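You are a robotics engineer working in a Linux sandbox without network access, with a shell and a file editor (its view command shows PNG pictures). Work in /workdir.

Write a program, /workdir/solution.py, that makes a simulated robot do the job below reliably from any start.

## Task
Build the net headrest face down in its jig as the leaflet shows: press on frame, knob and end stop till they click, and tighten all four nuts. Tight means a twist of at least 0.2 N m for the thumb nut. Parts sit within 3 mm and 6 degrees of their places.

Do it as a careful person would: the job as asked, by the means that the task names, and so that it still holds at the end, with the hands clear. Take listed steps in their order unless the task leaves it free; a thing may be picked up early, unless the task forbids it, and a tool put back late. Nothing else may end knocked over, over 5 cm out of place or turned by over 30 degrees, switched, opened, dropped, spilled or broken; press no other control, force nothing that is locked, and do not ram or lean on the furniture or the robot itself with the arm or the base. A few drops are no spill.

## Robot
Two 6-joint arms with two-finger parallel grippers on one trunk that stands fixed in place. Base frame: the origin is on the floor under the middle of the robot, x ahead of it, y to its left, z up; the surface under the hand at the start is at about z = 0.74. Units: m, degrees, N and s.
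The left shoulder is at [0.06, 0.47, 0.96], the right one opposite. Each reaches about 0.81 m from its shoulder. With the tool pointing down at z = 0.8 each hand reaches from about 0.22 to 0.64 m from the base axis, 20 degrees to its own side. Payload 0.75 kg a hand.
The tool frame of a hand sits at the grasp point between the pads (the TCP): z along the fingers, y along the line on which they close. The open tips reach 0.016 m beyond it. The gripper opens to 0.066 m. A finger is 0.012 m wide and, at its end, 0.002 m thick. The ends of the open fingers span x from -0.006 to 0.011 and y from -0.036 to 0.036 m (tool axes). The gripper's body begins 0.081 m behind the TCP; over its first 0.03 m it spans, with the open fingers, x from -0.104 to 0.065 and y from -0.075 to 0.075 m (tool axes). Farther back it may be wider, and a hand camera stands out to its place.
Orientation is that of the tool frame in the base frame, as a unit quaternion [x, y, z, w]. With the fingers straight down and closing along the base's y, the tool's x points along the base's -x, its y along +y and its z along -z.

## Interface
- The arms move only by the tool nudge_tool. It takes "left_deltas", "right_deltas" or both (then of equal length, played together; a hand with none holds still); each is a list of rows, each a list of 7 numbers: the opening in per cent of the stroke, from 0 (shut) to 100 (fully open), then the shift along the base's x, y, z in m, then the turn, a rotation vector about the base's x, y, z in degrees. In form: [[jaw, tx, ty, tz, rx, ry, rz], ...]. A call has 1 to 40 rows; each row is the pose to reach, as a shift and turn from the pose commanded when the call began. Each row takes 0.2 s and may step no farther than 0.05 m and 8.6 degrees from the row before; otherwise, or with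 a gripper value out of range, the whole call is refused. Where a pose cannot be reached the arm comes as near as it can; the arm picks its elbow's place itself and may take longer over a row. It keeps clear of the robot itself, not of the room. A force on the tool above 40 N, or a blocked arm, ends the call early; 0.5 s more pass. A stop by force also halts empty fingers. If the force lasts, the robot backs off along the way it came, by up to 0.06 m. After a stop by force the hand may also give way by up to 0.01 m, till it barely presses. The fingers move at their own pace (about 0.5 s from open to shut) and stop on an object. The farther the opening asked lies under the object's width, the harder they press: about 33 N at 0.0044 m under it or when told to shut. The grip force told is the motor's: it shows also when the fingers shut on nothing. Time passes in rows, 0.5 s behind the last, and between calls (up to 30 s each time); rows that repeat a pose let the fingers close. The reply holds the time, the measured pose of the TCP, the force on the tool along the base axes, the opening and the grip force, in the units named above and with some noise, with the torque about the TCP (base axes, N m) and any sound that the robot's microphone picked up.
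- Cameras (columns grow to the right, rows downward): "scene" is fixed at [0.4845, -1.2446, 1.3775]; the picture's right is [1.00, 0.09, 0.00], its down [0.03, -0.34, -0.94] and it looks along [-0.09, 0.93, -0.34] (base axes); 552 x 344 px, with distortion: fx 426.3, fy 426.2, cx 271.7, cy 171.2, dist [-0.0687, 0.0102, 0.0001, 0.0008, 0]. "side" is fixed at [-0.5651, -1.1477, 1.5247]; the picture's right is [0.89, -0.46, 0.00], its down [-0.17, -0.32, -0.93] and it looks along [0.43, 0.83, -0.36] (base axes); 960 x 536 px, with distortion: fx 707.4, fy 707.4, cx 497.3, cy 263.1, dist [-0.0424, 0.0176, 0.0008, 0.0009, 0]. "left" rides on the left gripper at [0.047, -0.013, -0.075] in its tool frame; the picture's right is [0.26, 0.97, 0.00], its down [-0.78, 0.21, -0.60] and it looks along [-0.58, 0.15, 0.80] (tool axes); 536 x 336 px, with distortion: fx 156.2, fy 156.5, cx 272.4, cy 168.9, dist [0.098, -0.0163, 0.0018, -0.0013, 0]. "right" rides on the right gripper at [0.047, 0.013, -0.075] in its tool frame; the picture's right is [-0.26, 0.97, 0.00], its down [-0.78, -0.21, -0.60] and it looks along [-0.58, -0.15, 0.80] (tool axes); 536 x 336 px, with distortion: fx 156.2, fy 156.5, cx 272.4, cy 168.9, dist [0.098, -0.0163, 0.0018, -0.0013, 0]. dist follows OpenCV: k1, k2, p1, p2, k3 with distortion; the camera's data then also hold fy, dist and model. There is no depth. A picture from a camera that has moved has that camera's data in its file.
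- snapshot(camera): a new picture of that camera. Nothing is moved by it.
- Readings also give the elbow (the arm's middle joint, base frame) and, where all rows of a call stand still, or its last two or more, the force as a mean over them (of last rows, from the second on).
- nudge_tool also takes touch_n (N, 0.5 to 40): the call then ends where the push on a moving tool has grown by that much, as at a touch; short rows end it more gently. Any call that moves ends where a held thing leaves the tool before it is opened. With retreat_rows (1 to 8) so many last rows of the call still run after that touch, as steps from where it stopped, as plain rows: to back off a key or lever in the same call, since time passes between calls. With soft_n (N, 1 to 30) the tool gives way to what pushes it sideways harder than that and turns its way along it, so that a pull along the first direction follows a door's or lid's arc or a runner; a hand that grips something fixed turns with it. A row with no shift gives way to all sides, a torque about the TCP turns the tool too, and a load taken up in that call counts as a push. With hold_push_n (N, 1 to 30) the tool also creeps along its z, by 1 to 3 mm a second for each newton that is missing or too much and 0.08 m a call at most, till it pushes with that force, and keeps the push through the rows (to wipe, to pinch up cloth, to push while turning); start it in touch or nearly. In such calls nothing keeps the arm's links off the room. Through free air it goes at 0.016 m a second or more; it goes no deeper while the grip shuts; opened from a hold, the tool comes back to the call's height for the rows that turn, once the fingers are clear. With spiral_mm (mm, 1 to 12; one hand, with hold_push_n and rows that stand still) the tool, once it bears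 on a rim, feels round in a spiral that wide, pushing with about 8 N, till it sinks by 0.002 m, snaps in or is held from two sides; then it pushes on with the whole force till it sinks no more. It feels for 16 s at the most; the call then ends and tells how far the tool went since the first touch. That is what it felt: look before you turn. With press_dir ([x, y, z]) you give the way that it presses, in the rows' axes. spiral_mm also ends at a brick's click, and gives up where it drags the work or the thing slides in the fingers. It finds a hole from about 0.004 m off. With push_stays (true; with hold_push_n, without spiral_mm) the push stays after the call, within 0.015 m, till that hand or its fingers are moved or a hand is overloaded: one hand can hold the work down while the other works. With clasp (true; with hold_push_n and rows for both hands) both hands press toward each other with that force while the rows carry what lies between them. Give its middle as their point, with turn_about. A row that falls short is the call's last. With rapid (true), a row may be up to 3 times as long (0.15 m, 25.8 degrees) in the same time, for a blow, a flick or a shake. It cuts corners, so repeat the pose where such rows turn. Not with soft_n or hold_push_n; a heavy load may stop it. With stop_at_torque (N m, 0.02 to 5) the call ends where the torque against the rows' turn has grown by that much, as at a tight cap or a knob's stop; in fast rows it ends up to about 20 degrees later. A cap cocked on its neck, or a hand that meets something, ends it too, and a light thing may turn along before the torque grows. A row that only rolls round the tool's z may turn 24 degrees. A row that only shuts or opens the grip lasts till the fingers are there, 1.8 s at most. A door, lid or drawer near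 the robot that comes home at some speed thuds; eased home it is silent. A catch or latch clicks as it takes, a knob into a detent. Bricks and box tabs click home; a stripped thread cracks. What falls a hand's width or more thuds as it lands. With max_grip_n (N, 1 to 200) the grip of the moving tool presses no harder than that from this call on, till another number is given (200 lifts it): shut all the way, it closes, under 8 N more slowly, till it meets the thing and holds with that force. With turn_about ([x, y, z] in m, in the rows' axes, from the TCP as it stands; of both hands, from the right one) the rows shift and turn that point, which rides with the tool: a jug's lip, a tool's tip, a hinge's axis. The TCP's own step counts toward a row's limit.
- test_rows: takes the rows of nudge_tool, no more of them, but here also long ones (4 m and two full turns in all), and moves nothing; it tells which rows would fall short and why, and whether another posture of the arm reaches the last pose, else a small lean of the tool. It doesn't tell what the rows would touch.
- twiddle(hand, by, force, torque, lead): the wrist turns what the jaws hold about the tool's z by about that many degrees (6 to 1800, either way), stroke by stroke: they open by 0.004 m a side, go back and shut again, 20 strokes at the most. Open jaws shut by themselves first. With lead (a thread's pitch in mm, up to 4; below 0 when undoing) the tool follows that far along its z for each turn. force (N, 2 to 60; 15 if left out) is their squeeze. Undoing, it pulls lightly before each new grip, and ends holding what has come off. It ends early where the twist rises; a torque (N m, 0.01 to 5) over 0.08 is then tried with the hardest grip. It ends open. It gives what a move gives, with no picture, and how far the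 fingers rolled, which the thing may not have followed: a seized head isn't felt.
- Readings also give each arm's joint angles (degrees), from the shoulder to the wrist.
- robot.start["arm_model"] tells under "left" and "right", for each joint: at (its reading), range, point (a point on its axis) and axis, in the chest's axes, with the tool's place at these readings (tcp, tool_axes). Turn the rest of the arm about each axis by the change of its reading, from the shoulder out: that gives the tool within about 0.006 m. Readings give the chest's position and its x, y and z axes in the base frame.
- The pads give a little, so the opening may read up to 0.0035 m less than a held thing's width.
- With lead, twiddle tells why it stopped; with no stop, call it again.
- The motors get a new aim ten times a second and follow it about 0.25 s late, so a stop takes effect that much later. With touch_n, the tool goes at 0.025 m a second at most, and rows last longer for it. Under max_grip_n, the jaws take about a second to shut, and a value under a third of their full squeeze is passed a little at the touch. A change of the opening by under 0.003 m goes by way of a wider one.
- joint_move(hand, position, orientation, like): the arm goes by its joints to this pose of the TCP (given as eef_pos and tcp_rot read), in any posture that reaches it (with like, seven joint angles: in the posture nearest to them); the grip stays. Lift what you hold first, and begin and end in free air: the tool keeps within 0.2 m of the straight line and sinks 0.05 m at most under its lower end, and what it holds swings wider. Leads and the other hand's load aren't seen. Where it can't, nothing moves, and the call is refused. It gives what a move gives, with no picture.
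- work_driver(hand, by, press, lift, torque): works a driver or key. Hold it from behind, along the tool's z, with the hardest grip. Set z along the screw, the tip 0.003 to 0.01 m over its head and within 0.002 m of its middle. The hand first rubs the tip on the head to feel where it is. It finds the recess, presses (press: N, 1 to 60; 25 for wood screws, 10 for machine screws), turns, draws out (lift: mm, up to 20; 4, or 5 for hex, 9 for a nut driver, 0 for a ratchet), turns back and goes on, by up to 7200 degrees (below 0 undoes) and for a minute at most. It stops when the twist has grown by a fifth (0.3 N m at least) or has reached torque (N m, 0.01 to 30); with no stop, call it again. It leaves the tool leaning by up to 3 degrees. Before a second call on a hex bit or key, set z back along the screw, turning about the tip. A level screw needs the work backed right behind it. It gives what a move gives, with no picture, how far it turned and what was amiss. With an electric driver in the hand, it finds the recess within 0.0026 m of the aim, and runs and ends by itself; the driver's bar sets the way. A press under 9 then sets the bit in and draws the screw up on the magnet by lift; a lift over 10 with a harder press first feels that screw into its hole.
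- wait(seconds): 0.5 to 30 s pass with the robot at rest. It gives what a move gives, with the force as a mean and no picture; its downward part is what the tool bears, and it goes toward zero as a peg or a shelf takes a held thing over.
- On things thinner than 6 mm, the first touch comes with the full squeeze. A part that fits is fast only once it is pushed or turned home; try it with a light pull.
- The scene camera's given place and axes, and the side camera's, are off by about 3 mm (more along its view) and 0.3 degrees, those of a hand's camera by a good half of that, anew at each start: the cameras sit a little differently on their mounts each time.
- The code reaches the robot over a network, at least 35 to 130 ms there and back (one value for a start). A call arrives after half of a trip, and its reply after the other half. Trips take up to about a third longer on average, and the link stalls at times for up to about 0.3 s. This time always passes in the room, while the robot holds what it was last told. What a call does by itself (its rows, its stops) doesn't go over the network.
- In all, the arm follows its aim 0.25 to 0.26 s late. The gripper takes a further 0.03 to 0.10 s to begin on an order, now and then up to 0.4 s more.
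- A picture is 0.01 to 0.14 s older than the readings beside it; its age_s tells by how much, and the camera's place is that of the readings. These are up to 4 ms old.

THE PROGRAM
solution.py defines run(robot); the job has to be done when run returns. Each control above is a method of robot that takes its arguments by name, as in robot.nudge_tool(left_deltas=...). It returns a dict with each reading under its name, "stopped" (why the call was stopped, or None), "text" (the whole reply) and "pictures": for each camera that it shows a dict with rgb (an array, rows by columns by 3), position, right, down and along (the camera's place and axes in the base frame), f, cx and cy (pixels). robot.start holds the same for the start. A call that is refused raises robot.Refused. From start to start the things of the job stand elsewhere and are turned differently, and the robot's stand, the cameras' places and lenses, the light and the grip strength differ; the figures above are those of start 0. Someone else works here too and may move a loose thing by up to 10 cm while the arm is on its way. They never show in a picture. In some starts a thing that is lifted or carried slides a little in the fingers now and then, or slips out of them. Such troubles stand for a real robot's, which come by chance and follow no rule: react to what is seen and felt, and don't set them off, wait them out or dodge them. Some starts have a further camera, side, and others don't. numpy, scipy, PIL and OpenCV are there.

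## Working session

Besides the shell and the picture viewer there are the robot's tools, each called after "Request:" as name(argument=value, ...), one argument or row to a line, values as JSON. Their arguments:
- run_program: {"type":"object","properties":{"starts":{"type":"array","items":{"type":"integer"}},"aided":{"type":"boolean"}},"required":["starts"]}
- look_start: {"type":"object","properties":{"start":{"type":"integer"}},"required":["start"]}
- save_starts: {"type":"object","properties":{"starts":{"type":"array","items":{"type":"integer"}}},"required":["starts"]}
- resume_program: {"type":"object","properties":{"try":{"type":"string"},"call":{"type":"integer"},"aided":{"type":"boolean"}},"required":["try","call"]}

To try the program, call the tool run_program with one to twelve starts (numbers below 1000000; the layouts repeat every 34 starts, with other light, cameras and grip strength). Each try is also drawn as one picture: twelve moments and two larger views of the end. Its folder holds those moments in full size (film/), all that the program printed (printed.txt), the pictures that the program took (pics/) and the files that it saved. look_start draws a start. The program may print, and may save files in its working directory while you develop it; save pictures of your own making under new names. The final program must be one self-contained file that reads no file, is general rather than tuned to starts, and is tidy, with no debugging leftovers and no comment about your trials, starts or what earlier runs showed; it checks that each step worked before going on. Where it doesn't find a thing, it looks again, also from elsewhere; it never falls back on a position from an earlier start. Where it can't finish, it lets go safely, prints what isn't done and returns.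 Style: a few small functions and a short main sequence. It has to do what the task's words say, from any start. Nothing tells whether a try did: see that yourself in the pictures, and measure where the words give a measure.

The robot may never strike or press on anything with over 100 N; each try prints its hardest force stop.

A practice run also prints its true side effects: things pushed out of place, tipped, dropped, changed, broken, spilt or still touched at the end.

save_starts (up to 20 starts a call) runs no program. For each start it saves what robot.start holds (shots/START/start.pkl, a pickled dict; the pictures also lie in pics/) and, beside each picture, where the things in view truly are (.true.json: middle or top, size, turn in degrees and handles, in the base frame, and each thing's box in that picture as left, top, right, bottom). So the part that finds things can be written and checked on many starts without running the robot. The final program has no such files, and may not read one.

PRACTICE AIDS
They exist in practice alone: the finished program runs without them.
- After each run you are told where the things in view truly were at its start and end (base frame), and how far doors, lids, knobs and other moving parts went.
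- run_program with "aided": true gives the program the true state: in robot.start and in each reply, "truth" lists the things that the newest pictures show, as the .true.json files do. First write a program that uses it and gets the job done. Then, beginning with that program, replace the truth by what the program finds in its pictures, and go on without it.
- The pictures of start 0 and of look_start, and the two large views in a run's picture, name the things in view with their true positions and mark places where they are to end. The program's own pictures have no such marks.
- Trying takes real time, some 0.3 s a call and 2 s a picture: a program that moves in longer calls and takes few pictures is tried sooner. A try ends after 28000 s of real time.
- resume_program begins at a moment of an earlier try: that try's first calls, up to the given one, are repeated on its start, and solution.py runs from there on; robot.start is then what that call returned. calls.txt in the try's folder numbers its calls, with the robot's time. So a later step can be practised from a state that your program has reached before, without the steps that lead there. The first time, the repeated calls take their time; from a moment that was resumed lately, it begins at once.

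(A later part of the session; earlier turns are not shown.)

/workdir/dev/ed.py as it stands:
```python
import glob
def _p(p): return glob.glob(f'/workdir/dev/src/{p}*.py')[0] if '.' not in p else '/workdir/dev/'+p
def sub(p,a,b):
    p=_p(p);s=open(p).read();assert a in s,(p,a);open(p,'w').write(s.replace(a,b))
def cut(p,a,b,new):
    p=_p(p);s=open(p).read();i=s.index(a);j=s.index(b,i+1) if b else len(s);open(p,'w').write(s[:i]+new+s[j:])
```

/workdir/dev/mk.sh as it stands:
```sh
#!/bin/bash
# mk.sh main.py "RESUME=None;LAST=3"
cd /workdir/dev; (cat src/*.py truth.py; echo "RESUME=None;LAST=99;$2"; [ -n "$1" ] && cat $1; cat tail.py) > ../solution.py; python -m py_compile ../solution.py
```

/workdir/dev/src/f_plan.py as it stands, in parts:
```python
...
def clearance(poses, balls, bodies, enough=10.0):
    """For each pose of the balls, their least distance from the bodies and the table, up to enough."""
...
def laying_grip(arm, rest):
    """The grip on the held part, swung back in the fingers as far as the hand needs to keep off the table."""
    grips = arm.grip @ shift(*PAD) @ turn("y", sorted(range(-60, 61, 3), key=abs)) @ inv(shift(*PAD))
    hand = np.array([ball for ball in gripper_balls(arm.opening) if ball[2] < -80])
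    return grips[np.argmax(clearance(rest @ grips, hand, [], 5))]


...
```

```bash
cd /workdir/dev; cat src/e_arm.py src/g_cell.py; cat main6.py tail.py
```

```text
# ---------------------------------------------------------------- arms

STROKE = 66.3
PULSE = (0.25, 0.5, 0.75, 1, 1, 1, 1, 1, 0.6, 0.3)
PARKED = np.array([0.0, -35, 125, 0, 80, 0])
LIMITS = LOWEST - [0, 0, 8, 9, 5, 2.5], HIGHEST + [0, 1.5, 9, 9, 3.5, 2.5]


class Trouble(Exception):
    """A step that didn't work."""


def offset(start, end):
    """The shift and the turn, along fixed axes, that lead from one pose to another."""
    return np.r_[(end - start)[:3, 3], to_twist(end @ inv(start))[3:]]


def between(start, end, shares):
    way = offset(start, end)
    poses = np.array([from_twist(share * way) @ start for share in shares])
    poses[:, :3, 3] = start[:3, 3] + np.outer(shares, way[:3])
    return poses


def steps_to(start, end, length, angle=8.0):
    way = offset(start, end)
    count = 1 + int(max(np.linalg.norm(way[:3]) / length, np.linalg.norm(way[3:]) / angle))
    return between(start, end, np.arange(1, count + 1) / count)


class Arm:
    """An arm whose commands lead its soft joints by their sag and friction."""

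    SAG = np.array([(0.015, -0.09, -0.145, 0.01, -0.035, 0), (0, -0.125, -0.07, -0.1, -0.23, 0)])
    FRICTION = np.array([(0.135, 0.17, 0.415, 0.14, 0.185, 0.095), (0, 0.075, -0.01, 0, -0.05, 0)])
    GIVE = np.array([0.9, 0.23, 0.25, 0.7, 1.2, 5])

    def __init__(self, robot, hand, calibration):
        self.robot, self.hand, self.calibration = robot, hand, calibration
        self.held, self.grip, self.jaws, self.trim = None, None, STROKE, np.zeros(6)
        self.anchor, self.clicks = None, 0
        self.read(robot.start)
        self.take_aim()

    def read(self, reply):
        joints = np.delete(reply[f"{self.hand}_joint angles"], 2) * SENSES[self.hand]
        told = shift(*np.multiply(reply[f"{self.hand}_eef_pos"], 1000))
        told[:3, :3] = Rotation.from_quat(reply[f"{self.hand}_tcp_rot"]).as_matrix()
        poses = links(self.hand, joints)
        slopes = turn_slopes(poses, AXES, poses[-1])
        self.set_joints(joints + np.linalg.solve(slopes.T @ slopes + np.eye(6),
                                                 slopes.T @ to_twist(inv(poses[-1]) @ told)))
        self.opening, self.reply = 1000 * reply[f"{self.hand}_width"], reply
        self.clicks += reply["text"].count("snap") - reply["text"].count("pop")

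    def call(self, control, **arguments):
        try:
            self.read(control(**arguments))
        except self.robot.Refused as refusal:
            raise Trouble(f"a move of the {self.hand} arm was refused ({refusal})") from None

    def set_joints(self, joints):
        self.joints = joints
        if self.held:
            self.held.pose = self.tool() @ inv(self.grip)

    def tool(self):
        return self.calibration.tool(self.hand, self.joints)

    def view(self):
        picture = self.robot.snapshot(camera=self.hand)["pictures"][self.hand]
        view = View(picture, self.tool() @ self.calibration.mount(self.hand))
        for points, side in itertools.product((FINGER, KNUCKLE), BOTH):
            view.free[view.region(apply(self.tool(), (points + [0, self.opening / 2, 0]) * [1, side, 1]))] = 0
        return view

    def command(self, joints, sense):
        """The pose to ask for so that the joints, turning in the given senses, come to these angles."""
        torques = weight_torques(links(self.hand, joints))
        lead = self.SAG[0] + self.SAG[1] * torques + sense * (self.FRICTION[0] + self.FRICTION[1] * abs(torques))
        joints = joints + lead + self.trim
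        return links(self.hand, joints.clip(*LIMITS))[-1]

    def take_aim(self, away=0.0):
        """Makes the commanded pose a known one: where the hand is, or so far forward and up from there."""
        self.aim = shift(away, 0, away) @ self.command(self.joints, 0)
        self.call(self.robot.joint_move, hand=self.hand, like=self.reply[f"{self.hand}_joint angles"],
                  position=(self.aim[:3, 3] / 1000).tolist(),
                  orientation=Rotation.from_matrix(self.aim[:3, :3]).as_quat().tolist())

    def send(self, aims, **options):
        aims = np.vstack([steps_to(a, b, 49, 8.5) for a, b in zip([self.aim, *aims], aims)])
        for first in range(0, len(aims), 40):
            rows = [[min(100 * self.jaws / STROKE, 100), *offset(self.aim, aim) / [1000, 1000, 1000, 1, 1, 1]]
                    for aim in aims[first:first + 40]]
            self.call(self.robot.nudge_tool, **{f"{self.hand}_deltas": np.array(rows).tolist()}, **options)
            self.aim = aims[first + len(rows) - 1]
            if self.reply["stopped"] or "out of reach" in self.reply["text"]:
                why = self.reply["stopped"]
                self.take_aim(12 * ("robot's body" in self.reply["text"]))
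                if why and "torque grew" in why:
                    return False
                raise Trouble(f"the {self.hand} arm was held up ({why})")
        return True

    def follow(self, path, learn=False, **options):
        """Runs through joint postures, easing in to the last; learn trims later commands by what it is missed by."""
        sense, aims = np.zeros(6), [self.aim]
        for before, joints in zip([self.joints, *path], path):
            sense = (sense + (joints - before) / 0.06).clip(-1, 1)
            aims.append(self.command(joints, sense))
        arrived = self.send([*aims[1:-1], *between(*aims[-2:], (0.55, 0.87, 1, 1))], **options)
        if arrived and learn:
            self.trim += 0.4 * (path[-1] - self.joints).clip(-1.5, 1.5)
        return arrived

    def bearing(self, joints):
        """How much farther the joints have to be asked to turn for the tool to bear straight down with a newton."""
        poses = links(self.hand, joints)
        return -self.GIVE * np.degrees(turn_slopes(poses, AXES, shift(*poses[-1, :3, 3]))[2]) / 1000

    def glide(self, *tools, step=12.0, swing=7.6, learn=False, short=0.3, bear=0.0, push=0.0, **options):
        """Moves the tool along straight lines, by step or swing in each row, unless a joint would fall short by much.

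        It bears down with about bear newtons on the way, and with push newtons for a moment at the end.
        """
        poses = np.vstack([steps_to(a, b, step, swing) for a, b in zip([self.tool(), *tools], tools)])
        path = np.array([self.calibration.joints(self.hand, pose) for pose in poses])
        if np.abs(path - path.clip(*LIMITS)).max() > short:
            raise Trouble(f"the {self.hand} arm doesn't reach")
        path = [joints + bear * self.bearing(joints) for joints in path]
        if push:
            path += [path[-1] + share * push * self.bearing(path[-1]) for share in PULSE]
        return self.follow(path, learn, **options)

    def lift(self, height):
        self.glide(shift(z=height) @ self.tool(), step=10, short=90)

    def set_jaws(self, opening):
        """Shuts the jaws with the arm's aim kept, or opens them with its push taken off."""
        self.jaws = opening
        self.send([self.command(self.joints, 0) if opening else self.aim] * 3)


# ---------------------------------------------------------------- the work cell

NEARNESS = np.c_[np.full((3, 3), 4), (1 / 30, 1 / 30, 0)]


class Part:
    def __init__(self, kind, pose):
        self.kind, self.pose = kind, pose
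        self.seat, self.fitter, self.turned = None, None, 0.0

    def body(self):
        return self.kind.shape, self.pose

    def middle(self):
        return apply(self.pose, self.kind.middle)

    def fallen(self):
        """Whether the part lies otherwise than flat and right way up on the table."""
        return not np.allclose(self.pose[2], self.kind.rest[2], atol=1e-3)

    def proud(self):
        """How far a nut still stands above its seat, going by its turns."""
        return max(THREAD - self.turned / 360, 0) * (self.kind is NUT)

    def distance(self, shape, pose):
        return shape.distance(apply(inv(pose) @ self.pose, self.kind.balls[:, :3])).min()


class Cell:
    """The arms and what is known of the jig and the parts."""

    def __init__(self, robot):
        self.calibration, self.parts = Calibration(), []
        self.jig, self.leaflet = Part(JIG, np.eye(4)), shift(150)
        self.lost, self.dropped, self.visited = [], [], []
        self.arms = {hand: Arm(robot, hand, self.calibration) for hand in SHOULDERS}

    def bodies(self, *without):
        return [part.body() for part in (self.jig, *self.parts) if part not in without]

    def loose(self, kind=None):
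        return [part for part in self.parts if not part.seat and kind in (None, part.kind)]

    def forget(self, part, dropped=False):
        """Notes that a part has to be looked for; one that was dropped may lie any way up."""
        self.parts.remove(part)
        self.lost.append(part)
        self.dropped += [part.kind] * dropped

    def missing(self):
        return [kind for kind in KINDS if sum(part.kind is kind for part in self.parts) < kind.count]

    def fitted(self, kind):
        return next(part for part in (self.jig, *self.parts) if part.kind is kind)

    def seated(self, seat):
        return next((part for part in self.parts if part.seat is seat), None)

    def clicks(self):
        """The clicks that were heard, less those that are due and those of parts that came off again."""
        return sum(arm.clicks for arm in self.arms.values())

    def obstacles(self, *without):
        parts = [(part.kind.room, part.pose) for part in (self.jig, *self.parts) if part not in without]
        return parts + [(LEAFLET, self.leaflet), (STAND, inv(self.calibration.jig()))]

    def repeats(self, hand, tools):
        """For each tool pose, about how often the hand has been over that place in this step already."""
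        return sum(np.exp(-np.square((tools - tool)[..., :3, :] * NEARNESS).sum((-2, -1)))
                   for other, tool in self.visited if other == hand)

    def park(self, arm):
        if np.abs(arm.joints - PARKED).max() > 5:
            arm.follow(plan_path(self, arm, PARKED))

    def travel(self, arm, tool):
        """Brings the tool down to a pose from above, with the other arm out of the way."""
        for other in self.arms.values():
            if other is not arm:
                self.park(other)
        self.visited.append((arm.hand, tool))
        above, there = (self.calibration.joints(arm.hand, shift(z=z) @ tool).clip(LOWEST, HIGHEST) for z in (10, 0))
        arm.follow(plan_path(self, arm, above) + [there], learn=True)

    def look(self, arm, view=None):
        """Takes a picture, and improves the calibration by what it shows of the jig."""
        view, doubt = view or arm.view(), self.calibration.doubt(arm.hand, arm.joints)
        reach = int(np.clip(3 + 8 * np.sqrt(np.trace(doubt[3:, 3:])), 4, 30))
        move, share, information = fit([view], self.jig.body(), view.pose,
                                       2 * doubt + np.diag([1, 1, 1, 0.1, 0.1, 0.1]), self.bodies(self.jig), reach)
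        if share > 0.55:
            self.calibration.learn(arm.hand, arm.joints, inv(move) @ view.pose, information)
            view.pose = arm.tool() @ self.calibration.mount(arm.hand)
            arm.set_joints(arm.joints)
        view.balance(self.bodies())
        return view

    def locate(self, views, part, doubt, pivot=None, reach=8):
        """Where the pictures show a part, and the share of its outline that they show there."""
        pivot = shift(*part.middle()) if pivot is None else pivot
        move, share, _ = fit(views, part.body(), pivot, doubt, self.bodies(part), reach)
        return move @ part.pose, share


def true_part(cell,views,lost):
    k=lost.kind;T=[t for t in DEV['truth_seen'] if NAMES.get(t['name']) is k]
    cen=lambda t:np.array(t['centre'])*1e3-[*cell.true_jig,740]
    T=[t for t in T if all(np.linalg.norm(cen(t)-p.middle())>14 for p in cell.parts if p.kind is k)]
    if not T: return None,None
    t=T[-1];H=[]
    for b in range(0,360,15) if 4<t['tilt']<176 else (0,):
        R=turn('x',t['tilt'])@turn('z',b)
        for a in ([t['yaw']+90+180*(k is CLAMP)-yaw_of(R)] if abs(R[2,1])<.97 else range(0,360,20)):
            H.append(shift(*cen(t))@turn('z',a)@R@shift(*-k.middle))
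    F=[cell.locate(views,Part(k,h),[2.5,2.5,.7,2,2,3]) for h in H];pose,sh=max(F,key=lambda f:f[1])
    note('true part',k.name,cen(t),t['tilt'],sh,tilt_of(pose));return Part(k,pose),t
def scrutinise_aided(cell,lost,far=True):
    k=lost.kind;DEV['truth_seen']=[];p=lost;A=[]
    if far:
        A=look_round(cell, lost.middle() * [1, 1, 0.3], 240);p,t=true_part(cell,A,lost)
        if not p: return
    V=look_round(cell,p.middle(),115+k.size.max()/3);p,t=true_part(cell,V,lost)
    if not p: return
    dump(kind='case',name=k.name,far=[(v.call,v.pose) for v in A],near=[(v.call,v.pose) for v in V],lost=lost.pose,pose=p.pose,t=t,parts=[(q.kind.name,q.pose,bool(q.seat)) for q in cell.parts],leaflet=cell.leaflet,values=cell.calibration.values)
    if t['tilt']<2 and t['foot_top_z'][0]<.742: p.pose=levelled(k,k.rest,p.pose)
    cell.parts.append(p)
_insert=insert;RNG=np.random.default_rng()
def insert(cell,arm,seat,place):
    if DEV['mode']=='drop' and seat not in DEV.setdefault('dropped',[]) and RNG.random()<.75:
        DEV['dropped'].append(seat)
        path=plan_path(cell,arm,cell.calibration.joints(arm.hand,shift(z=seat.entry+30)@cell.fitted(seat.base).pose@place@arm.grip).clip(LOWEST,HIGHEST))
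        n=max(1,int((len(path)-1)*RNG.uniform(.35,1)));arm.follow(path[:n]);arm.jaws=arm.opening+12;arm.follow(path[n:n+1]);arm.set_jaws(0)
        raise Trouble('practice drop of '+seat.kind.name)
    DEV.setdefault('dropped',[]).append(seat)
    return _insert(cell,arm,seat,place)
def flips(cell):
    find_missing(cell)
    for k in (END_STOP,TILT_PAWL,CLAMP,LINER,COVER,KNOB,LIFT_PAWL):
      try:
        part=cell.loose(k)[0]
        for rests in (sorted(k.rests[1],key=lambda s:abs(s[2,:3]@k.size))[:2],k.rests[2]):
            O=[]
            for rest in rests:
                spots,costs=free_spots(cell,part,rest)
                for hand in SHOULDERS:
                    remote=2*costs+((np.linalg.norm((cell.calibration.jig()@spots-SHOULDERS[hand])[:,:2,3],axis=1)-390)/70)**2
                    O+=[Plan(cell,hand,part,part.pose,spots[i]) for i in np.argsort(remote)[:6]]
            pl=cheapest(O);note('FLIP',k.name,pl.cost)
            if np.isinf(pl.cost): break
            move_aside(cell,pl);cell.parts=[p for p in cell.parts if p is not part];scrutinise_aided(cell,part,False);find_missing(cell);part=cell.parts[-1]
        for n in range(4):
            if part.fallen():
                pl=plan_righting(cell,part);note('RIGHT',k.name,tilt_of(part.pose),pl and pl.cost)
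                if not pl: break
                move_aside(cell,pl)
                if part in cell.parts: cell.parts.remove(part)
                scrutinise_aided(cell,part,False);find_missing(cell);part=cell.parts[-1]
      except Trouble as e:
        note('TROUBLE',e,show=True);recover(cell);find_missing(cell)
STEPS=[(fit_part,s) for s in SEATS]
if not TIGHT: tighten=lambda *a:0
import builtins
def print(*a):
    s=' '.join(map(str,a))
    if s.startswith(('Trying','Not fitted')):
        note('TROUBLE',s[:110].replace('Trying again: ',''),show='practice' not in s);cell=DEV['cell']
        if sys.exc_info()[0] is not Trouble: note(traceback.format_exc()[-600:],show=True)
        if 'seat' in DEV: tell_truth(cell,DEV['seat'].kind);checkpoint(cell,DEV['step'])
        DEV['bad']=DEV.get('bad',0)+('to be seen' in s)+('no hand' in s)/2
        if DEV['bad']>=1.5: raise KeyError('dev stop')
    else: builtins.print(s)
_persist=persist;_scrutinise=scrutinise;_look_round=look_round
def look_round(cell,*a):
    V=_look_round(cell,*a);DEV['rounds']=DEV.get('rounds',[])[-1:]+[V];return V
def scrutinise(cell,lost):
    if DEV['mode']!='plain' and AIDED: return scrutinise_aided(cell,lost)
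    before=list(cell.parts);DEV['rounds']=[];_scrutinise(cell,lost);new=cell.parts[len(before):];A,V=DEV['rounds'][0],DEV['rounds'][-1]
    dump(kind='case',name=lost.kind.name,far=[(v.call,v.pose) for v in A],near=[(v.call,v.pose) for v in V],lost=lost.pose,pose=(new or [lost])[0].pose,t=dict(tilt=-1-(not new)),parts=[(q.kind.name,q.pose,bool(q.seat)) for q in before],leaflet=cell.leaflet,values=cell.calibration.values);tell_truth(cell,lost.kind)
def persist(cell,job,*what):
    DEV['cell']=cell
    if job is find_jig:
        st=int(os.getcwd().split('start')[-1].split('mock')[-1].split('_')[0]);DEV['mode']=MODES.get(st,'plain');T=DEV['robot'].start.get('truth')
        if T: cell.true_jig=np.array([t for t in T if t['name']=='headrest post'][0]['centre'][:2])*1e3+[47,395];dump(kind='survey',truth=T)
    if (job,*what) in STEPS:
        if DEV['mode']=='flip': flips(cell);raise KeyError('flips done')
        DEV['seat'],DEV['step']=what[0],STEPS.index((job,*what));checkpoint(cell,DEV['step'])
    _persist(cell,job,*what)
    if (job,*what) in STEPS: tell_truth(cell,what[0].kind)
    if (job,*what)==STEPS[-1]: note('ALL DONE',show=True)
_push_home=push_home
def push_home(cell,arm,seat,twin,goal,slack):
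    if DEV['mode']=='soft' and seat.snaps and seat not in DEV.setdefault('softed',[]):
        DEV['softed'].append(seat);return True
    return _push_home(cell,arm,seat,twin,goal,slack)
_press_home=press_home
def press_home(cell):
    r=_press_home(cell)
    if DEV['mode']=='soft' and DEV['seat'] is SEATS[-1] and not DEV.get('faked'):
        DEV['faked']=1;cell.arms['left'].clicks-=1;_press_home(cell);cell.arms['left'].clicks+=1
    return r

# ---- dev only
import pickle, time, os, sys, traceback, glob
np.set_printoptions(precision=1,suppress=True,linewidth=200)
DEV=dict(calls=0,truth=[],clock=0,cell=None,seen=[])
_LOG=open('log.pkl','wb');_TXT=open('notes.txt','w')
def dump(**k): pickle.dump(dict(call=DEV['calls'],**k),_LOG);_LOG.flush()
def fmt(a): return f'{a:.2f}' if isinstance(a,(float,np.floating)) else '['+' '.join(f'{x:.1f}' for x in a)+']' if isinstance(a,np.ndarray) and a.ndim==1 else str(a)
def note(*a,show=False):
    s=f"{DEV['calls']} {DEV['clock']:.0f}s "+' '.join(map(fmt,a));_TXT.write(s+'\n');_TXT.flush()
    if show: print(s)
class Proxy:
    def __init__(s,r): s._r=r;s.start=r.start;s.Refused=r.Refused
    def __getattr__(s,n):
        if n.startswith('_'): raise AttributeError(n)
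        def f(**k):
            try: r=getattr(s._r,n)(**k)
            except s.Refused as e: note('REFUSED',n,str(e)[:300]);raise
            DEV['calls']+=1;DEV['clock']=r.get('clock',DEV['clock'])
            if n=='snapshot' and r.get('truth'): DEV['truth']=r['truth'];DEV['truth_seen']=DEV.get('truth_seen',[])[-200:]+r['truth'];DEV['seen']+=[t for t in r['truth'] if t['name']=='thumb nut' and DEV['calls']<250 and all(np.abs(np.subtract(t['centre'],o['centre'])).max()>.01 for o in DEV['seen']+s.start['truth'])]
            d={a:b for a,b in r.items() if a!='pictures'}
            dump(kind=n,args=k,r=d)
            extra=[l for l in r['text'].split('\n') if l and not l.startswith(('left','right','chest','clock','stops so far'))]
            if n!='snapshot' and (r['stopped'] or extra): note('REPLY',n,r['stopped'],'|',' '.join(extra)[:400])
            return r
        return f
_fit=fit
def _name(shape): return next(k.name for k in (JIG,*KINDS) if k.shape is shape)
def fit(views,body,pivot,doubt,others=(),reach=8):
    out=_fit(views,body,pivot,doubt,others,reach);by=[f.name for f in traceback.extract_stack()[-6:-1] if f.name[0]!='<']
    for view in views if 'examine' not in by and 'settle' not in by else (): dump(kind='fit',pic=getattr(view,'call',None),pose=view.pose,bodies=[(_name(body[0]),body[1])],others=[(_name(s),p) for s,p in others],pivot=pivot,doubt=doubt,reach=reach,move=out[0],share=out[1],by=by)
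    return out
_view=Arm.view
def view_(s):
    v=_view(s);v.call=DEV['calls']
    dump(kind='view',hand=s.hand,joints=s.joints,opening=s.opening,tool=s.tool(),pose=v.pose,focal=v.focal,centre=v.centre,lens=v.lens,jig=s.calibration.jig(),png=cv2.imencode('.png',v.rgb.astype('u1'),[16,1])[1],free=cv2.imencode('.png',v.free)[1])
    return v
Arm.view=view_
_follow=Arm.follow
def follow_(s,path,learn=False,*a,**k):
    free=learn
    q0,trim=s.joints,s.trim.copy();r=_follow(s,path,free,*a,**k)
    dump(kind='follow',hand=s.hand,q0=q0,path=np.array(path),q=s.joints,aim=s.aim,trim=trim,free=free,held=s.held and s.held.kind.name,err=offset(s.calibration.tool(s.hand,path[-1]),s.tool()),tool=s.tool(),opening=s.opening)
    return r
Arm.follow=follow_
class _P(pickle.Pickler):
    def persistent_id(s,o):
        if isinstance(o,Proxy): return 'robot'
        if isinstance(o,Seat): return 'S%d'%SEATS.index(o)
        if isinstance(o,Kind): return 'K'+o.name
        if isinstance(o,type) and globals().get(o.__name__) is o and o.__module__==Arm.__module__: return 'C'+o.__name__
class _U(pickle.Unpickler):
    def persistent_load(s,i):
        return DEV['robot'] if i=='robot' else SEATS[int(i[1:])] if i[0]=='S' else globals()[i[1:]] if i[0]=='C' else next(k for k in (JIG,*KINDS) if k.name==i[1:])
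def checkpoint(cell,step):
    with open(f"state_{DEV['calls']}.pkl",'wb') as f: _P(f).dump((cell,step,DEV['calls']))
    note('== step',step,STEPS[step][1].kind.name if step<len(STEPS) else '','cpu %.0f'%time.process_time())
def restore(run,call):
    cell,step,DEV['calls']=_U(open(f'/workdir/runs/{run}/state_{call}.pkl','rb')).load()
    for a in cell.arms.values(): a.read(DEV['robot'].wait(seconds=0.5));a.take_aim()
    return cell,step
def tell_truth(cell,kind):
    for t in DEV['truth']:
        if NAMES.get(t['name']) is kind: note('truth',np.array(t['centre'])*1e3-[*cell.true_jig,740],t['yaw']+90,t['tilt'],np.array(t['foot_top_z'])*1e3-740)
_run=run
def run(robot):
    DEV['robot']=Proxy(robot)
    try: _run(DEV['robot'])
    except KeyError as e: note(traceback.format_exc()[-500:] if 'dev' not in str(e) and 'flips' not in str(e) else e,show=True)
    except Exception: note(traceback.format_exc()[-700:],show=True)
    note('end cpu %.0f'%time.process_time())
```

```bash
cd /workdir/dev; cat src/h_survey.py
```

```text
# ---------------------------------------------------------------- finding things

GRAIN = 2.0
ASIDES = (0, 0), (-60, 50), (-60, -50)
TABLE_AXES = np.arange(-310, 230, GRAIN), np.arange(-610, 610, GRAIN)
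OFF_TABLE = level_grid(np.array([-2000, -305]), np.arange(-900, 901, 50)).reshape(-1, 3)


def correlate(image, template):
    return cv2.filter2D(image.astype(np.float32), -1, template.astype(np.float32), borderType=cv2.BORDER_CONSTANT)


def spot_jig(view):
    """How well a patch of wood on the blue table matches the jig, and where it is."""
    steps = np.arange(-600, 601, 5.0)
    grid = level_grid(steps, steps, 9.0)
    pixels = view.project(grid)
    red, _, blue = np.moveaxis(view.colours(pixels), -1, 0)
    warmth = view.shows(pixels) * ((red - blue) / (red + blue + 20) * 10).clip(-1, 1)
    gap = JIG.shape.distance(grid[70:-70, 70:-70])
    ring = (gap > 0) & (gap < 30)
    scores = correlate(warmth, (gap < 0) / (gap < 0).sum() - ring / ring.sum())
    return scores.max(), grid.reshape(-1, 3)[scores.argmax(), :2]


def tones_of(colours):
    """Lightness, warmth and redness of colours that are given as shares of the table's."""
    return np.log(colours + 0.01) @ np.float32([(1 / 3, 1, 1), (1 / 3, 0, -2), (1 / 3, -1, 1)])


def top_view(views, grid):
    """The tones at the points of a grid, and how well each is seen."""
    total, weights = 0, 1e-6
    for view in views:
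        rays, pixels = view.pose[:3, 3] - grid, view.project(grid)
        weight = view.shows(pixels) * unit(rays)[..., 2] ** 6 * 270 ** 2 / (rays ** 2).sum(-1)
        total, weights = total + view.colours(pixels) / view.table_colour * weight[..., None], weights + weight
    return tones_of((total + 1e-6) / weights[..., None]), weights


def likeness(tones, ranges):
    low, high = np.transpose(ranges)
    return (0.5 + np.minimum(tones - low, high - tones) / [0.2, 0.07, 0.15]).min(-1).clip(0, 1)


@functools.cache
def footprint(kind):
    """A template that is positive on the part, seen from above, and negative round it."""
    steps = np.arange(0, np.linalg.norm(kind.shape.high[:2] - kind.middle[:2]) + 12, GRAIN)
    steps = np.r_[-steps[:0:-1], steps]
    covered = np.any([kind.shape.distance(level_grid(steps + kind.middle[0], steps + kind.middle[1], z)) < 0
                      for z in np.arange(2, kind.shape.high[2], 5)], axis=0)
    gap = GRAIN * cv2.distanceTransform(np.uint8(~covered), cv2.DIST_L2, 5)
    ring = (gap / 2 - 1.5).clip(0, 1) * (gap < 9)
    return covered / covered.sum() - ring / ring.sum()


def matches(views, kind, vacant):
    """The poses in which the vacant part of the table best shows a kind's colour and footprint."""
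    grid, template = level_grid(*TABLE_AXES, kind.look.height), footprint(kind)
    like = likeness(top_view(views, grid)[0], kind.look.tones) * vacant
    yaws, middle = np.arange(0, 360 / len(kind.twins), min(20, 900 / len(template))), (len(template) // 2,) * 2
    scores = np.array([correlate(like, cv2.warpAffine(template, cv2.getRotationMatrix2D(middle, yaw, 1), None))
                       for yaw in yaws])
    best = scores.max(0)
    for _ in range(kind.count + 3):
        i, j = np.unravel_index(best.argmax(), best.shape)
        if best[i, j] > 0.3:
            place = shift(*grid[i, j, :2]) @ turn("z", yaws[scores[:, i, j].argmax()])
            yield from place @ turn("z", (0,) if kind.twins == ROUND else (0, 180 / len(kind.twins))) @ kind.rest
        cv2.circle(best, (int(j), int(i)), len(template) // 3 + 3, 0, -1)


def levelled(kind, like, pose):
    """The pose nearest to the given one that a part comes to when it is slid on the level from like."""
    turned = pose @ inv(like)
    turned = turn("z", np.degrees(np.arctan2(turned[1, 0] - turned[0, 1], turned[0, 0] + turned[1, 1]))) @ like
    return shift(*(apply(pose, kind.middle) - apply(turned, kind.middle))[:2]) @ turned


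def best_views(cell, views, part):
    """Up to three pictures that show most of a part, from near by and from above; the best comes last."""
    points, worth = apply(part.pose, part.kind.balls[:, :3]), {}
    for view in views:
        ray = view.pose[:3, 3] - part.middle()
        worth[view] = view.sees(points, cell.bodies(part)).mean() ** 2 * ray[2] / (ray @ ray)
    return [view for view in sorted(views, key=worth.get)[-3:] if worth[view] >= 0.55 * max(worth.values())]


def contrast(view, part):
    """How much more a part's colour shows on it than round it."""
    look, (points, normals) = part.kind.look, part.kind.shape.skin
    points, normals = apply(part.pose, points), normals @ part.pose[:3, :3].T
    pixels, rays = view.project(points), unit(view.pose[:3, 3] - points)
    facing = (rays * normals).sum(1).clip(0) * (normals[:, 2] + 0.1).clip(0) * view.shows(pixels)
    ring = view.silhouette(*part.body(), 9) & ~view.silhouette(*part.body(), 3) & (view.free > 0)
    inside, outside = (likeness(tones_of(colours / view.table_colour), look.tones)
                       for colours in (values_at(view.rgb, pixels), view.rgb[ring]))
    return np.average(inside, weights=facing + 1e-9) - outside.sum() / (len(outside) + 1)


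def ends_right(view, part):
    """Zero where the light marks that tell a part's ends apart show at the right end, and less where they don't."""
    if not len(part.kind.look.marks):
        return 0
    tones, weights = top_view([view], apply(part.pose @ turn("z", HALF_TURN), part.kind.look.marks))
    return np.average(tones[0, :, 0] - tones[1, :, 0], weights=weights.min(0)).clip(-0.2, 0.2) - 0.2


def examine(cell, views, part):
    """Improves a flat part's pose from the pictures that show it best; returns how well they show it, up to 2."""
    views, scores, doubt = best_views(cell, views, part), [], min(part.kind.size.max() / 10, 8)
    pose, _ = cell.locate(views, part, [doubt, doubt, 0.3, 0.2, 0.2, 6], reach=int(2 * doubt))
    part.pose = levelled(part.kind, part.pose, pose)
    for view in views:
        pose, share = cell.locate([view], part, [2, 2, 0.3, 0.2, 0.2, 3], reach=5)
        scores.append(share + contrast(view, Part(part.kind, pose)) + ends_right(view, Part(part.kind, pose)))
        if share > 0.4:
            part.pose = levelled(part.kind, part.pose, pose)
    return np.mean(scores)


def recognise(cell, views, sure):
    """Adds the missing parts that the pictures show lying flat with a score above sure; returns the doubtful ones."""
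    def fits_in(part):
        return part.kind in cell.missing() and all(
            min(other.distance(*part.body()), part.distance(*other.body())) > -1 for other in cell.parts)

    vacant = np.min([table_gaps(*TABLE_AXES, *body) for body in cell.obstacles()], axis=0) > 3
    found = [Part(kind, pose) for kind in cell.missing() for pose in matches(views, kind, vacant)]
    scores = {part: examine(cell, views, part) for part in found}
    ranking = sorted(scores, key=scores.get, reverse=True)
    for part in ranking:
        if scores[part] > sure and fits_in(part) and part.kind not in cell.dropped:
            note('found', part.kind.name, scores[part], part.pose[:2, 3], yaw_of(part.pose))
            cell.parts.append(part)
    return [part for part in ranking if scores[part] > 0.6 and part.kind in cell.missing()]


class Evidence:
    """The colours and edges in a picture that speak for a kind of part, with those of the known things left out."""

    def __init__(self, cell, view, kind):
        self.view, self.kind, bodies = view, kind, cell.bodies()
        like = likeness(tones_of(view.rgb / view.table_colour), kind.look.tones).astype(np.float32)
        pieces = [apply(pose, piece[:, :3]) for shape, pose in [*bodies, (LEAFLET, cell.leaflet)]
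                  for piece in shape.pieces if len(piece)]
        unclaimed = view.free > 0
        for piece in sorted([*pieces, OFF_TABLE], key=lambda piece: -piece[:, 2].max()):
            region = view.region(piece, 3) & unclaimed
            unclaimed &= ~region
            if like[region].sum() > 0.3 * region.sum():
                like[region] = like[region].clip(0, 0.48)
        like[view.free == 0] = 0.35
        self.colour = cv2.GaussianBlur(like, (5, 5), 1) - 0.5
        known = [view.outline(*body, bodies)[:, :6] for body in bodies if view.shows(view.project(body[1][:3, 3]))]
        self.edges = self.edge_maps(np.vstack([np.zeros((0, 6)), *known]))

    def headings(self, points, directions):
        """The pixels of edge samples, and which of eight directions they run in."""
        pixels = self.view.project(points)
        along = self.view.project(points + directions) - pixels
        return pixels, np.rint(np.arctan2(along[..., 1], along[..., 0]) * 8 / np.pi).astype(int) % 8

    def edge_maps(self, known):
        """For each of the eight directions, how far each pixel is from an edge that runs that way and isn't known."""
        image, maps = np.log(cv2.GaussianBlur(self.view.rgb, (5, 5), 0.9) + 15), []
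        dx, dy = (np.int16(100 * cv2.Sobel(image, -1, *order)) for order in ((1, 0), (0, 1)))
        found = (cv2.Canny(dx, dy, 14, 28, L2gradient=True) > 0) & (self.view.free > 0)
        heading = np.angle(np.square(dy - 1j * dx).sum(2))
        pixels, headings = self.headings(known[:, :3], known[:, 3:])
        for k in range(8):
            empty = np.uint8(~found | (np.cos(heading - k * np.pi / 4) < 0.77))
            for x, y in np.rint(pixels[(headings - k + 1) % 8 < 3]).astype(int).tolist():
                cv2.circle(empty, (x, y), 2, 1, -1)
            clutter = cv2.blur(np.float32(1 - empty), (15, 15))
            maps.append(cv2.distanceTransform(empty, cv2.DIST_L2, 3) + 30 * (clutter - 0.15).clip(0))
        return np.hstack(maps)

    def rate(self, poses, blur):
        """How well a part in each pose would cover the colours and lie on the edges."""
        eyes, shape = apply(inv(poses), self.view.pose[None, :3, 3]), self.kind.shape
        points, normals = (skin[:50] for skin in shape.skin)
        facing = (unit(eyes - points) * normals).sum(2).clip(0) * (poses[:, 2, :3] @ normals.T + 0.3).clip(0)
        covered = (facing * values_at(self.colour, self.view.project(apply(poses, points)))).mean(1)
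        rays = unit(eyes - shape.rims[:, :3])
        first, second = (rays * shape.rims[:, 6:9]).sum(2), (rays * shape.rims[:, 9:12]).sum(2)
        which, rim = np.nonzero(first * second < 0)
        points, directions = np.einsum("nij,nkj->kni", poses[which, :3, :3], shape.rims[rim, :6].reshape(-1, 2, 3))
        pixels, headings = self.headings(points + poses[which, :3, 3], directions)
        pixels[:, 0] = pixels[:, 0].clip(0, self.colour.shape[1] - 1) + self.colour.shape[1] * headings
        near = np.exp(-values_at(self.edges, pixels) / blur)
        return 4 * covered + np.bincount(which, near, len(poses)) / (np.bincount(which, None, len(poses)) + 5)


def height_map(cell):
    """The height of the known things over a grid on the table, pins and studs left out."""
    grid = level_grid(*TABLE_AXES)
    heights = np.zeros(grid.shape[:2], np.float32)
    for shape, pose in cell.bodies():
        corners = apply(pose, shape.edges[:, :3])
        over = ((grid > corners.min(0)) & (grid < corners.max(0)))[..., :2].all(2)
        for z in np.arange(corners[:, 2].min() + 1.5, corners[:, 2].max(), 2):
            inside = shape.distance(apply(inv(pose), grid[over] + [0, 0, z])) < 0
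            heights[over] = np.maximum(heights[over], inside * (z + 1))
    return cv2.morphologyEx(heights, cv2.MORPH_OPEN, np.ones((5, 5)))


def tumble(cell, views, lost, radius):
    """Poses near a lost part's, any way up, in which it would best explain the pictures; the best come first."""
    def dropped(poses):
        points = apply(poses, [*kind.shape.rims[:, :3], *kind.shape.skin[0][:40]])
        below = values_at(heights.T, (points[..., :2] - [axis[0] for axis in TABLE_AXES]) / GRAIN)
        return shift(z=(below - points[..., 2]).max(1)) @ poses

    def shaken(poses, length, angle):
        turns, middles = shift(np.zeros(len(poses))), apply(poses, kind.middle[None])[:, 0].T
        spins = random.normal(size=(len(poses), 3)) * (random.random((len(poses), 3)) < 0.5)
        turns[:, :3, :3] = Rotation.from_rotvec(angle * spins, degrees=True).as_matrix()
        return dropped(shift(*middles + length * random.normal(size=middles.shape)) @ turns @ shift(*-middles) @ poses)

    kind, heights, random = lost.kind, height_map(cell), np.random.default_rng(0)
    pictures = [Evidence(cell, view, kind) for view in views]
    rests = np.array([kind.rest] * 3 + [rest for rests in kind.rests for rest in rests])
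    spots = lost.middle()[:2, None] + random.uniform(-radius, radius, (2, 9000)) * np.linspace(0.3, 1, 9000)
    poses = shift(*spots) @ turn("z", random.uniform(0, 360, 9000)) @ random.choice(rests, 9000)
    poses = np.vstack([shaken(poses, 0, 8), shaken(np.array([lost.pose] * 3000), radius / 8, 18)])
    for count, steps, blur in ((600, 12, 7), (200, 20, 4), (80, 25, 2.5)):
        scores = sum(picture.rate(poses, blur) for picture in pictures)
        poses, scores = poses[np.argsort(-scores)[:count]], -np.sort(-scores)[:count]
        for _ in range(steps):
            moved = shaken(poses, 0.7 * blur, 25 * blur / kind.size.max() ** 0.5)
            tried = sum(picture.rate(moved, blur) for picture in pictures)
            poses, scores = np.where((tried > scores)[:, None, None], moved, poses), np.maximum(tried, scores)
    return poses[np.argsort(-scores)]


def settle(cell, views, kind, pose):
    """The part that the pictures show near a pose, and how well they show it, up to 2."""
    part = Part(kind, pose)
    for doubt, reach in ((2.5, 8), (1.0, 4)):
        doubts = np.repeat([doubt, doubt * 20 / kind.size.max() ** 0.5], 3)
        part.pose, share = cell.locate(views, part, doubts, reach=reach)
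    points = np.pad([*kind.shape.edges[::3, :3], *kind.shape.skin[0][:200]], ((0, 0), (0, 1)))
    afloat = abs(clearance(part.pose, points, cell.bodies(), 30))
    return part, share + np.mean([contrast(view, part) for view in views]) - 0.04 * max(afloat - 1.5, 0)


def plausibility(cell, views, part):
    """What speaks for or against the way up that a part lies: its tell-tale edges, and that large parts seldom flip."""
    kind, found, length = part.kind, 0, 8
    for view in views if kind.tell else ():
        face = apply(part.pose, kind.tell.edges[:, :3].mean(0))
        outward = part.pose[:3, 2] * np.sign(kind.tell.low[2] - kind.middle[2])
        rows = view.outline(kind.tell, part.pose, cell.bodies())
        if len(rows) > 3 and unit(view.pose[:3, 3] - face) @ outward > 0.3:
            edges = Edges(view, rows, 3)
            found += edges.weight @ (edges.match(np.zeros(len(rows)), 1)[0].clip(0, 1) - 0.3)
            length += edges.weight.sum()
    return (0.03 + kind.size.max() / 2000) * (part.pose[2, 2] - 1) + 0.25 * np.tanh(6 * found / length)


def find_fallen(cell, views, lost, radius):
    """The part, and its score, that the pictures best show within radius of a lost one."""
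    kind, poses = lost.kind, [lost.pose]
    for pose in tumble(cell, views, lost, radius):
        if len(poses) < 8 and np.abs(apply(np.array(poses) - pose, kind.balls[:, :3])).max((1, 2)).min() > 8:
            poses.append(pose)
    best, _ = max((settle(cell, views, kind, pose) for pose in poses), key=lambda found: found[1])
    found = [settle(cell, views, kind, best.pose @ flip) for flip in kind.lookalikes()]
    note('fallen', kind.name, *[f"{tilt_of(p.pose):.0f}:{s:.2f}{plausibility(cell, views, p):+.2f}" for p, s in found], best.middle())
    return max(found, key=lambda found: found[1] + plausibility(cell, views, found[0]))


def find_leaflet(views, otherwise):
    """The pose of the leaflet's lower edge: the line beyond the jig where the table's blue gives way to paper."""
    poses = (shift(*np.mgrid[110:215:3, -45:46:15])[..., None, :, :] @ turn("z", range(-14, 15, 2))).reshape(-1, 4, 4)
    before, beyond = (likeness(top_view(views, apply(poses, [(x, y, 0) for y in range(-200, 201, 20)]))[0], PALE)
                      for x in (-5, 5))
    note('leaflet', (beyond - before).mean(1).max(), to_twist(poses[(beyond - before).mean(1).argmax()]))
    steps = (beyond - before).mean(1)
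    return poses[steps.argmax()] if steps.max() > 0.3 else otherwise


def viewpoints(cell, hand, target, distances):
    """Free tool poses from which the camera sees a point above its fingers."""
    sights = apply(MOUNTS[hand], np.outer(distances, unit(np.array([0, -0.55, 1]))))
    leans = turn("z", np.arange(0, 360, 20))[:, None] @ turn("y", np.arange(130, 231, 12.5))
    tools = (shift(*target) @ leans[:, :, None] @ shift(*-sights.T)).reshape(-1, 4, 4)
    tools = tools[cell.calibration.room(hand, tools) > 5]
    if len(tools):
        tools = tools[clearance(tools, padded_gripper(4), cell.obstacles(), 50) > 49]
    return tools


def look_at(cell, target, distance=270, aside=(0, 0)):
    """A picture of a point, taken from about aside of straight above it."""
    options, target = [], np.r_[target, 0][:3]
    for hand, arm in cell.arms.items():
        tools = viewpoints(cell, hand, target, distance + np.array([0, 25, 50, 90, 140, 220]))
        for tool, repeats in zip(tools, cell.repeats(hand, tools) + np.zeros(len(tools))):
            away = (tool @ MOUNTS[hand])[:3, 3] - target - [*aside, distance]
            swing = np.abs(joints_for(hand, cell.calibration.jig() @ tool) - arm.joints).max()
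            options.append((np.linalg.norm(away) + swing / 3 + 25 * repeats, arm, tool))
    if not options:
        raise Trouble("a place can't be looked at")
    _, arm, tool = min(options, key=lambda option: option[0])
    arm.jaws = 4
    cell.travel(arm, tool)
    return cell.look(arm)


def find_jig(cell):
    for waist in (None, 35, 55, 15):
        sightings = []
        for arm in cell.arms.values():
            if waist:
                arm.follow(plan_path(cell, arm, PARKED + [waist * SENSES[arm.hand][0], 10, -20, 0, -10, 0]))
            sightings.append(spot_jig(arm.view()))
        score, place = max(sightings, key=lambda sighting: sighting[0])
        note('jig', sightings)
        if score > 0.85:
            return cell.calibration.move_jig(place)
    raise Trouble("the jig isn't to be seen")


def calibrate(cell, arm):
    """Looks at the jig from the poses that tell most about the arm's errors."""
    calibration, hand = cell.calibration, arm.hand

    def worth(tool):
        joints = calibration.joints(hand, tool)
        far = np.linalg.norm((tool @ MOUNTS[hand])[:3, 3] - [-60, 0, 200 if seen else 290])
        doubt = np.log(np.linalg.det(calibration.doubt(hand, joints))) if seen else 0
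        return doubt - np.abs(joints - arm.joints).max() / 80 - (far / 110) ** 2 - 3 * cell.repeats(hand, tool)

    seen, arm.jaws = 0, 4
    for target in itertools.islice(itertools.cycle(((-70, 0), (-60, 70), (-60, -70))), 16):
        cell.travel(arm, max(viewpoints(cell, hand, target, (220, 290, 370) if seen else (290, 370)), key=worth))
        view = arm.view()
        if not seen:
            view.pose = shift(*-spot_jig(view)[1]) @ view.pose
        cell.look(arm, view)
        seen = sum(sighting[0] == hand for sighting in calibration.sightings)
        if seen >= 7:
            return
    raise Trouble(f"the {hand} camera doesn't make out the jig")


def survey(cell, aside):
    """Pictures of the whole table."""
    targets = ((-210, 70), (-200, 250), (-190, 440), (40, 440), (60, 240), (100, 60))
    views = [look_at(cell, (x, y * j), aside=aside) for j in BOTH for x, y in targets]
    grid = level_grid(np.arange(-270, 131, 20), np.arange(-520, 521, 20))
    for aside in ASIDES:
        seen = top_view(views, grid)[1] + (JIG.shape.distance(grid) < 5)
        if seen.min() < 0.1:
            views.append(look_at(cell, grid.reshape(-1, 3)[seen.argmin(), :2], aside=aside))
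    cell.leaflet = find_leaflet(views, cell.leaflet)
    return views


def look_round(cell, place, distance):
    """Pictures of a place from three sides."""
    asides = distance * np.array([(-0.2, -0.7), (-0.7, 0), (-0.1, 0.7)])
    return [look_at(cell, place, distance, aside) for aside in asides]


def scrutinise(cell, lost):
    """Looks round a lost part's place, and then closely at what shows there, for a part that may lie any way up."""
    kind = lost.kind
    part, score = find_fallen(cell, look_round(cell, lost.middle() * [1, 1, 0.3], 240), lost, 160)
    if score > 0.6:
        views = look_round(cell, part.middle(), 115 + kind.size.max() / 3)
        part, score = find_fallen(cell, views, part, 30)
    if score > 0.95:
        flat = Part(kind, levelled(kind, kind.rest, part.pose))
        if np.abs(apply(flat.pose - part.pose, kind.balls[:, :3])).max() < 3.5:
            part = flat
            examine(cell, views, part)
        note('found fallen', kind.name, score, part.middle(), tilt_of(part.pose))
        cell.parts.append(part)


def identify(cell, views):
    """Adds the missing parts that the pictures show, after a closer look at those that they leave in doubt."""
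    recognise(cell, views, 1.35)
    tried = []
    for part in recognise(cell, views, 1.35):
        alike = [other for other in tried if other.kind is part.kind]
        if part.kind in cell.missing() and len(alike) <= part.kind.count and all(
                np.linalg.norm(other.middle() - part.middle()) > 20 for other in alike):
            tried.append(part)
            if part.kind in cell.dropped:
                scrutinise(cell, part)
            else:
                distance = 150 + part.kind.size.max() / 2
                recognise(cell, [look_at(cell, part.middle(), distance, (0, 50 * j)) for j in BOTH], 1.2)


def find_missing(cell):
    """Looks for lost parts where they were last seen, then for all missing ones over the whole table."""
    while cell.lost:
        lost = cell.lost.pop()
        if lost.kind in cell.missing() and lost.kind not in cell.dropped:
            identify(cell, [look_at(cell, lost.middle() + [0, 60 * j, 0]) for j in BOTH])
        if lost.kind in cell.missing():
            scrutinise(cell, lost)
    for aside in ASIDES:
        if cell.missing():
            identify(cell, survey(cell, aside))
        cell.dropped = cell.missing()
    if cell.missing():
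        raise Trouble(f"the {cell.missing()[0].name} isn't to be seen")
```

```bash
cd /workdir/dev; python - <<'P'
from ed import *
sub('f_plan',"clearance(rest @ grips, hand, [], 5))]","clearance(rest @ grips, hand, [], 14))]")
P
./mk.sh main6.py "TIGHT=1;AIDED=0;MODES={}"; timeout 550 python mock.py 0 2>&1 | tail -8
```

```text
781 1789s ALL DONE
mock 0 done at 1795 s, cpu 93
```

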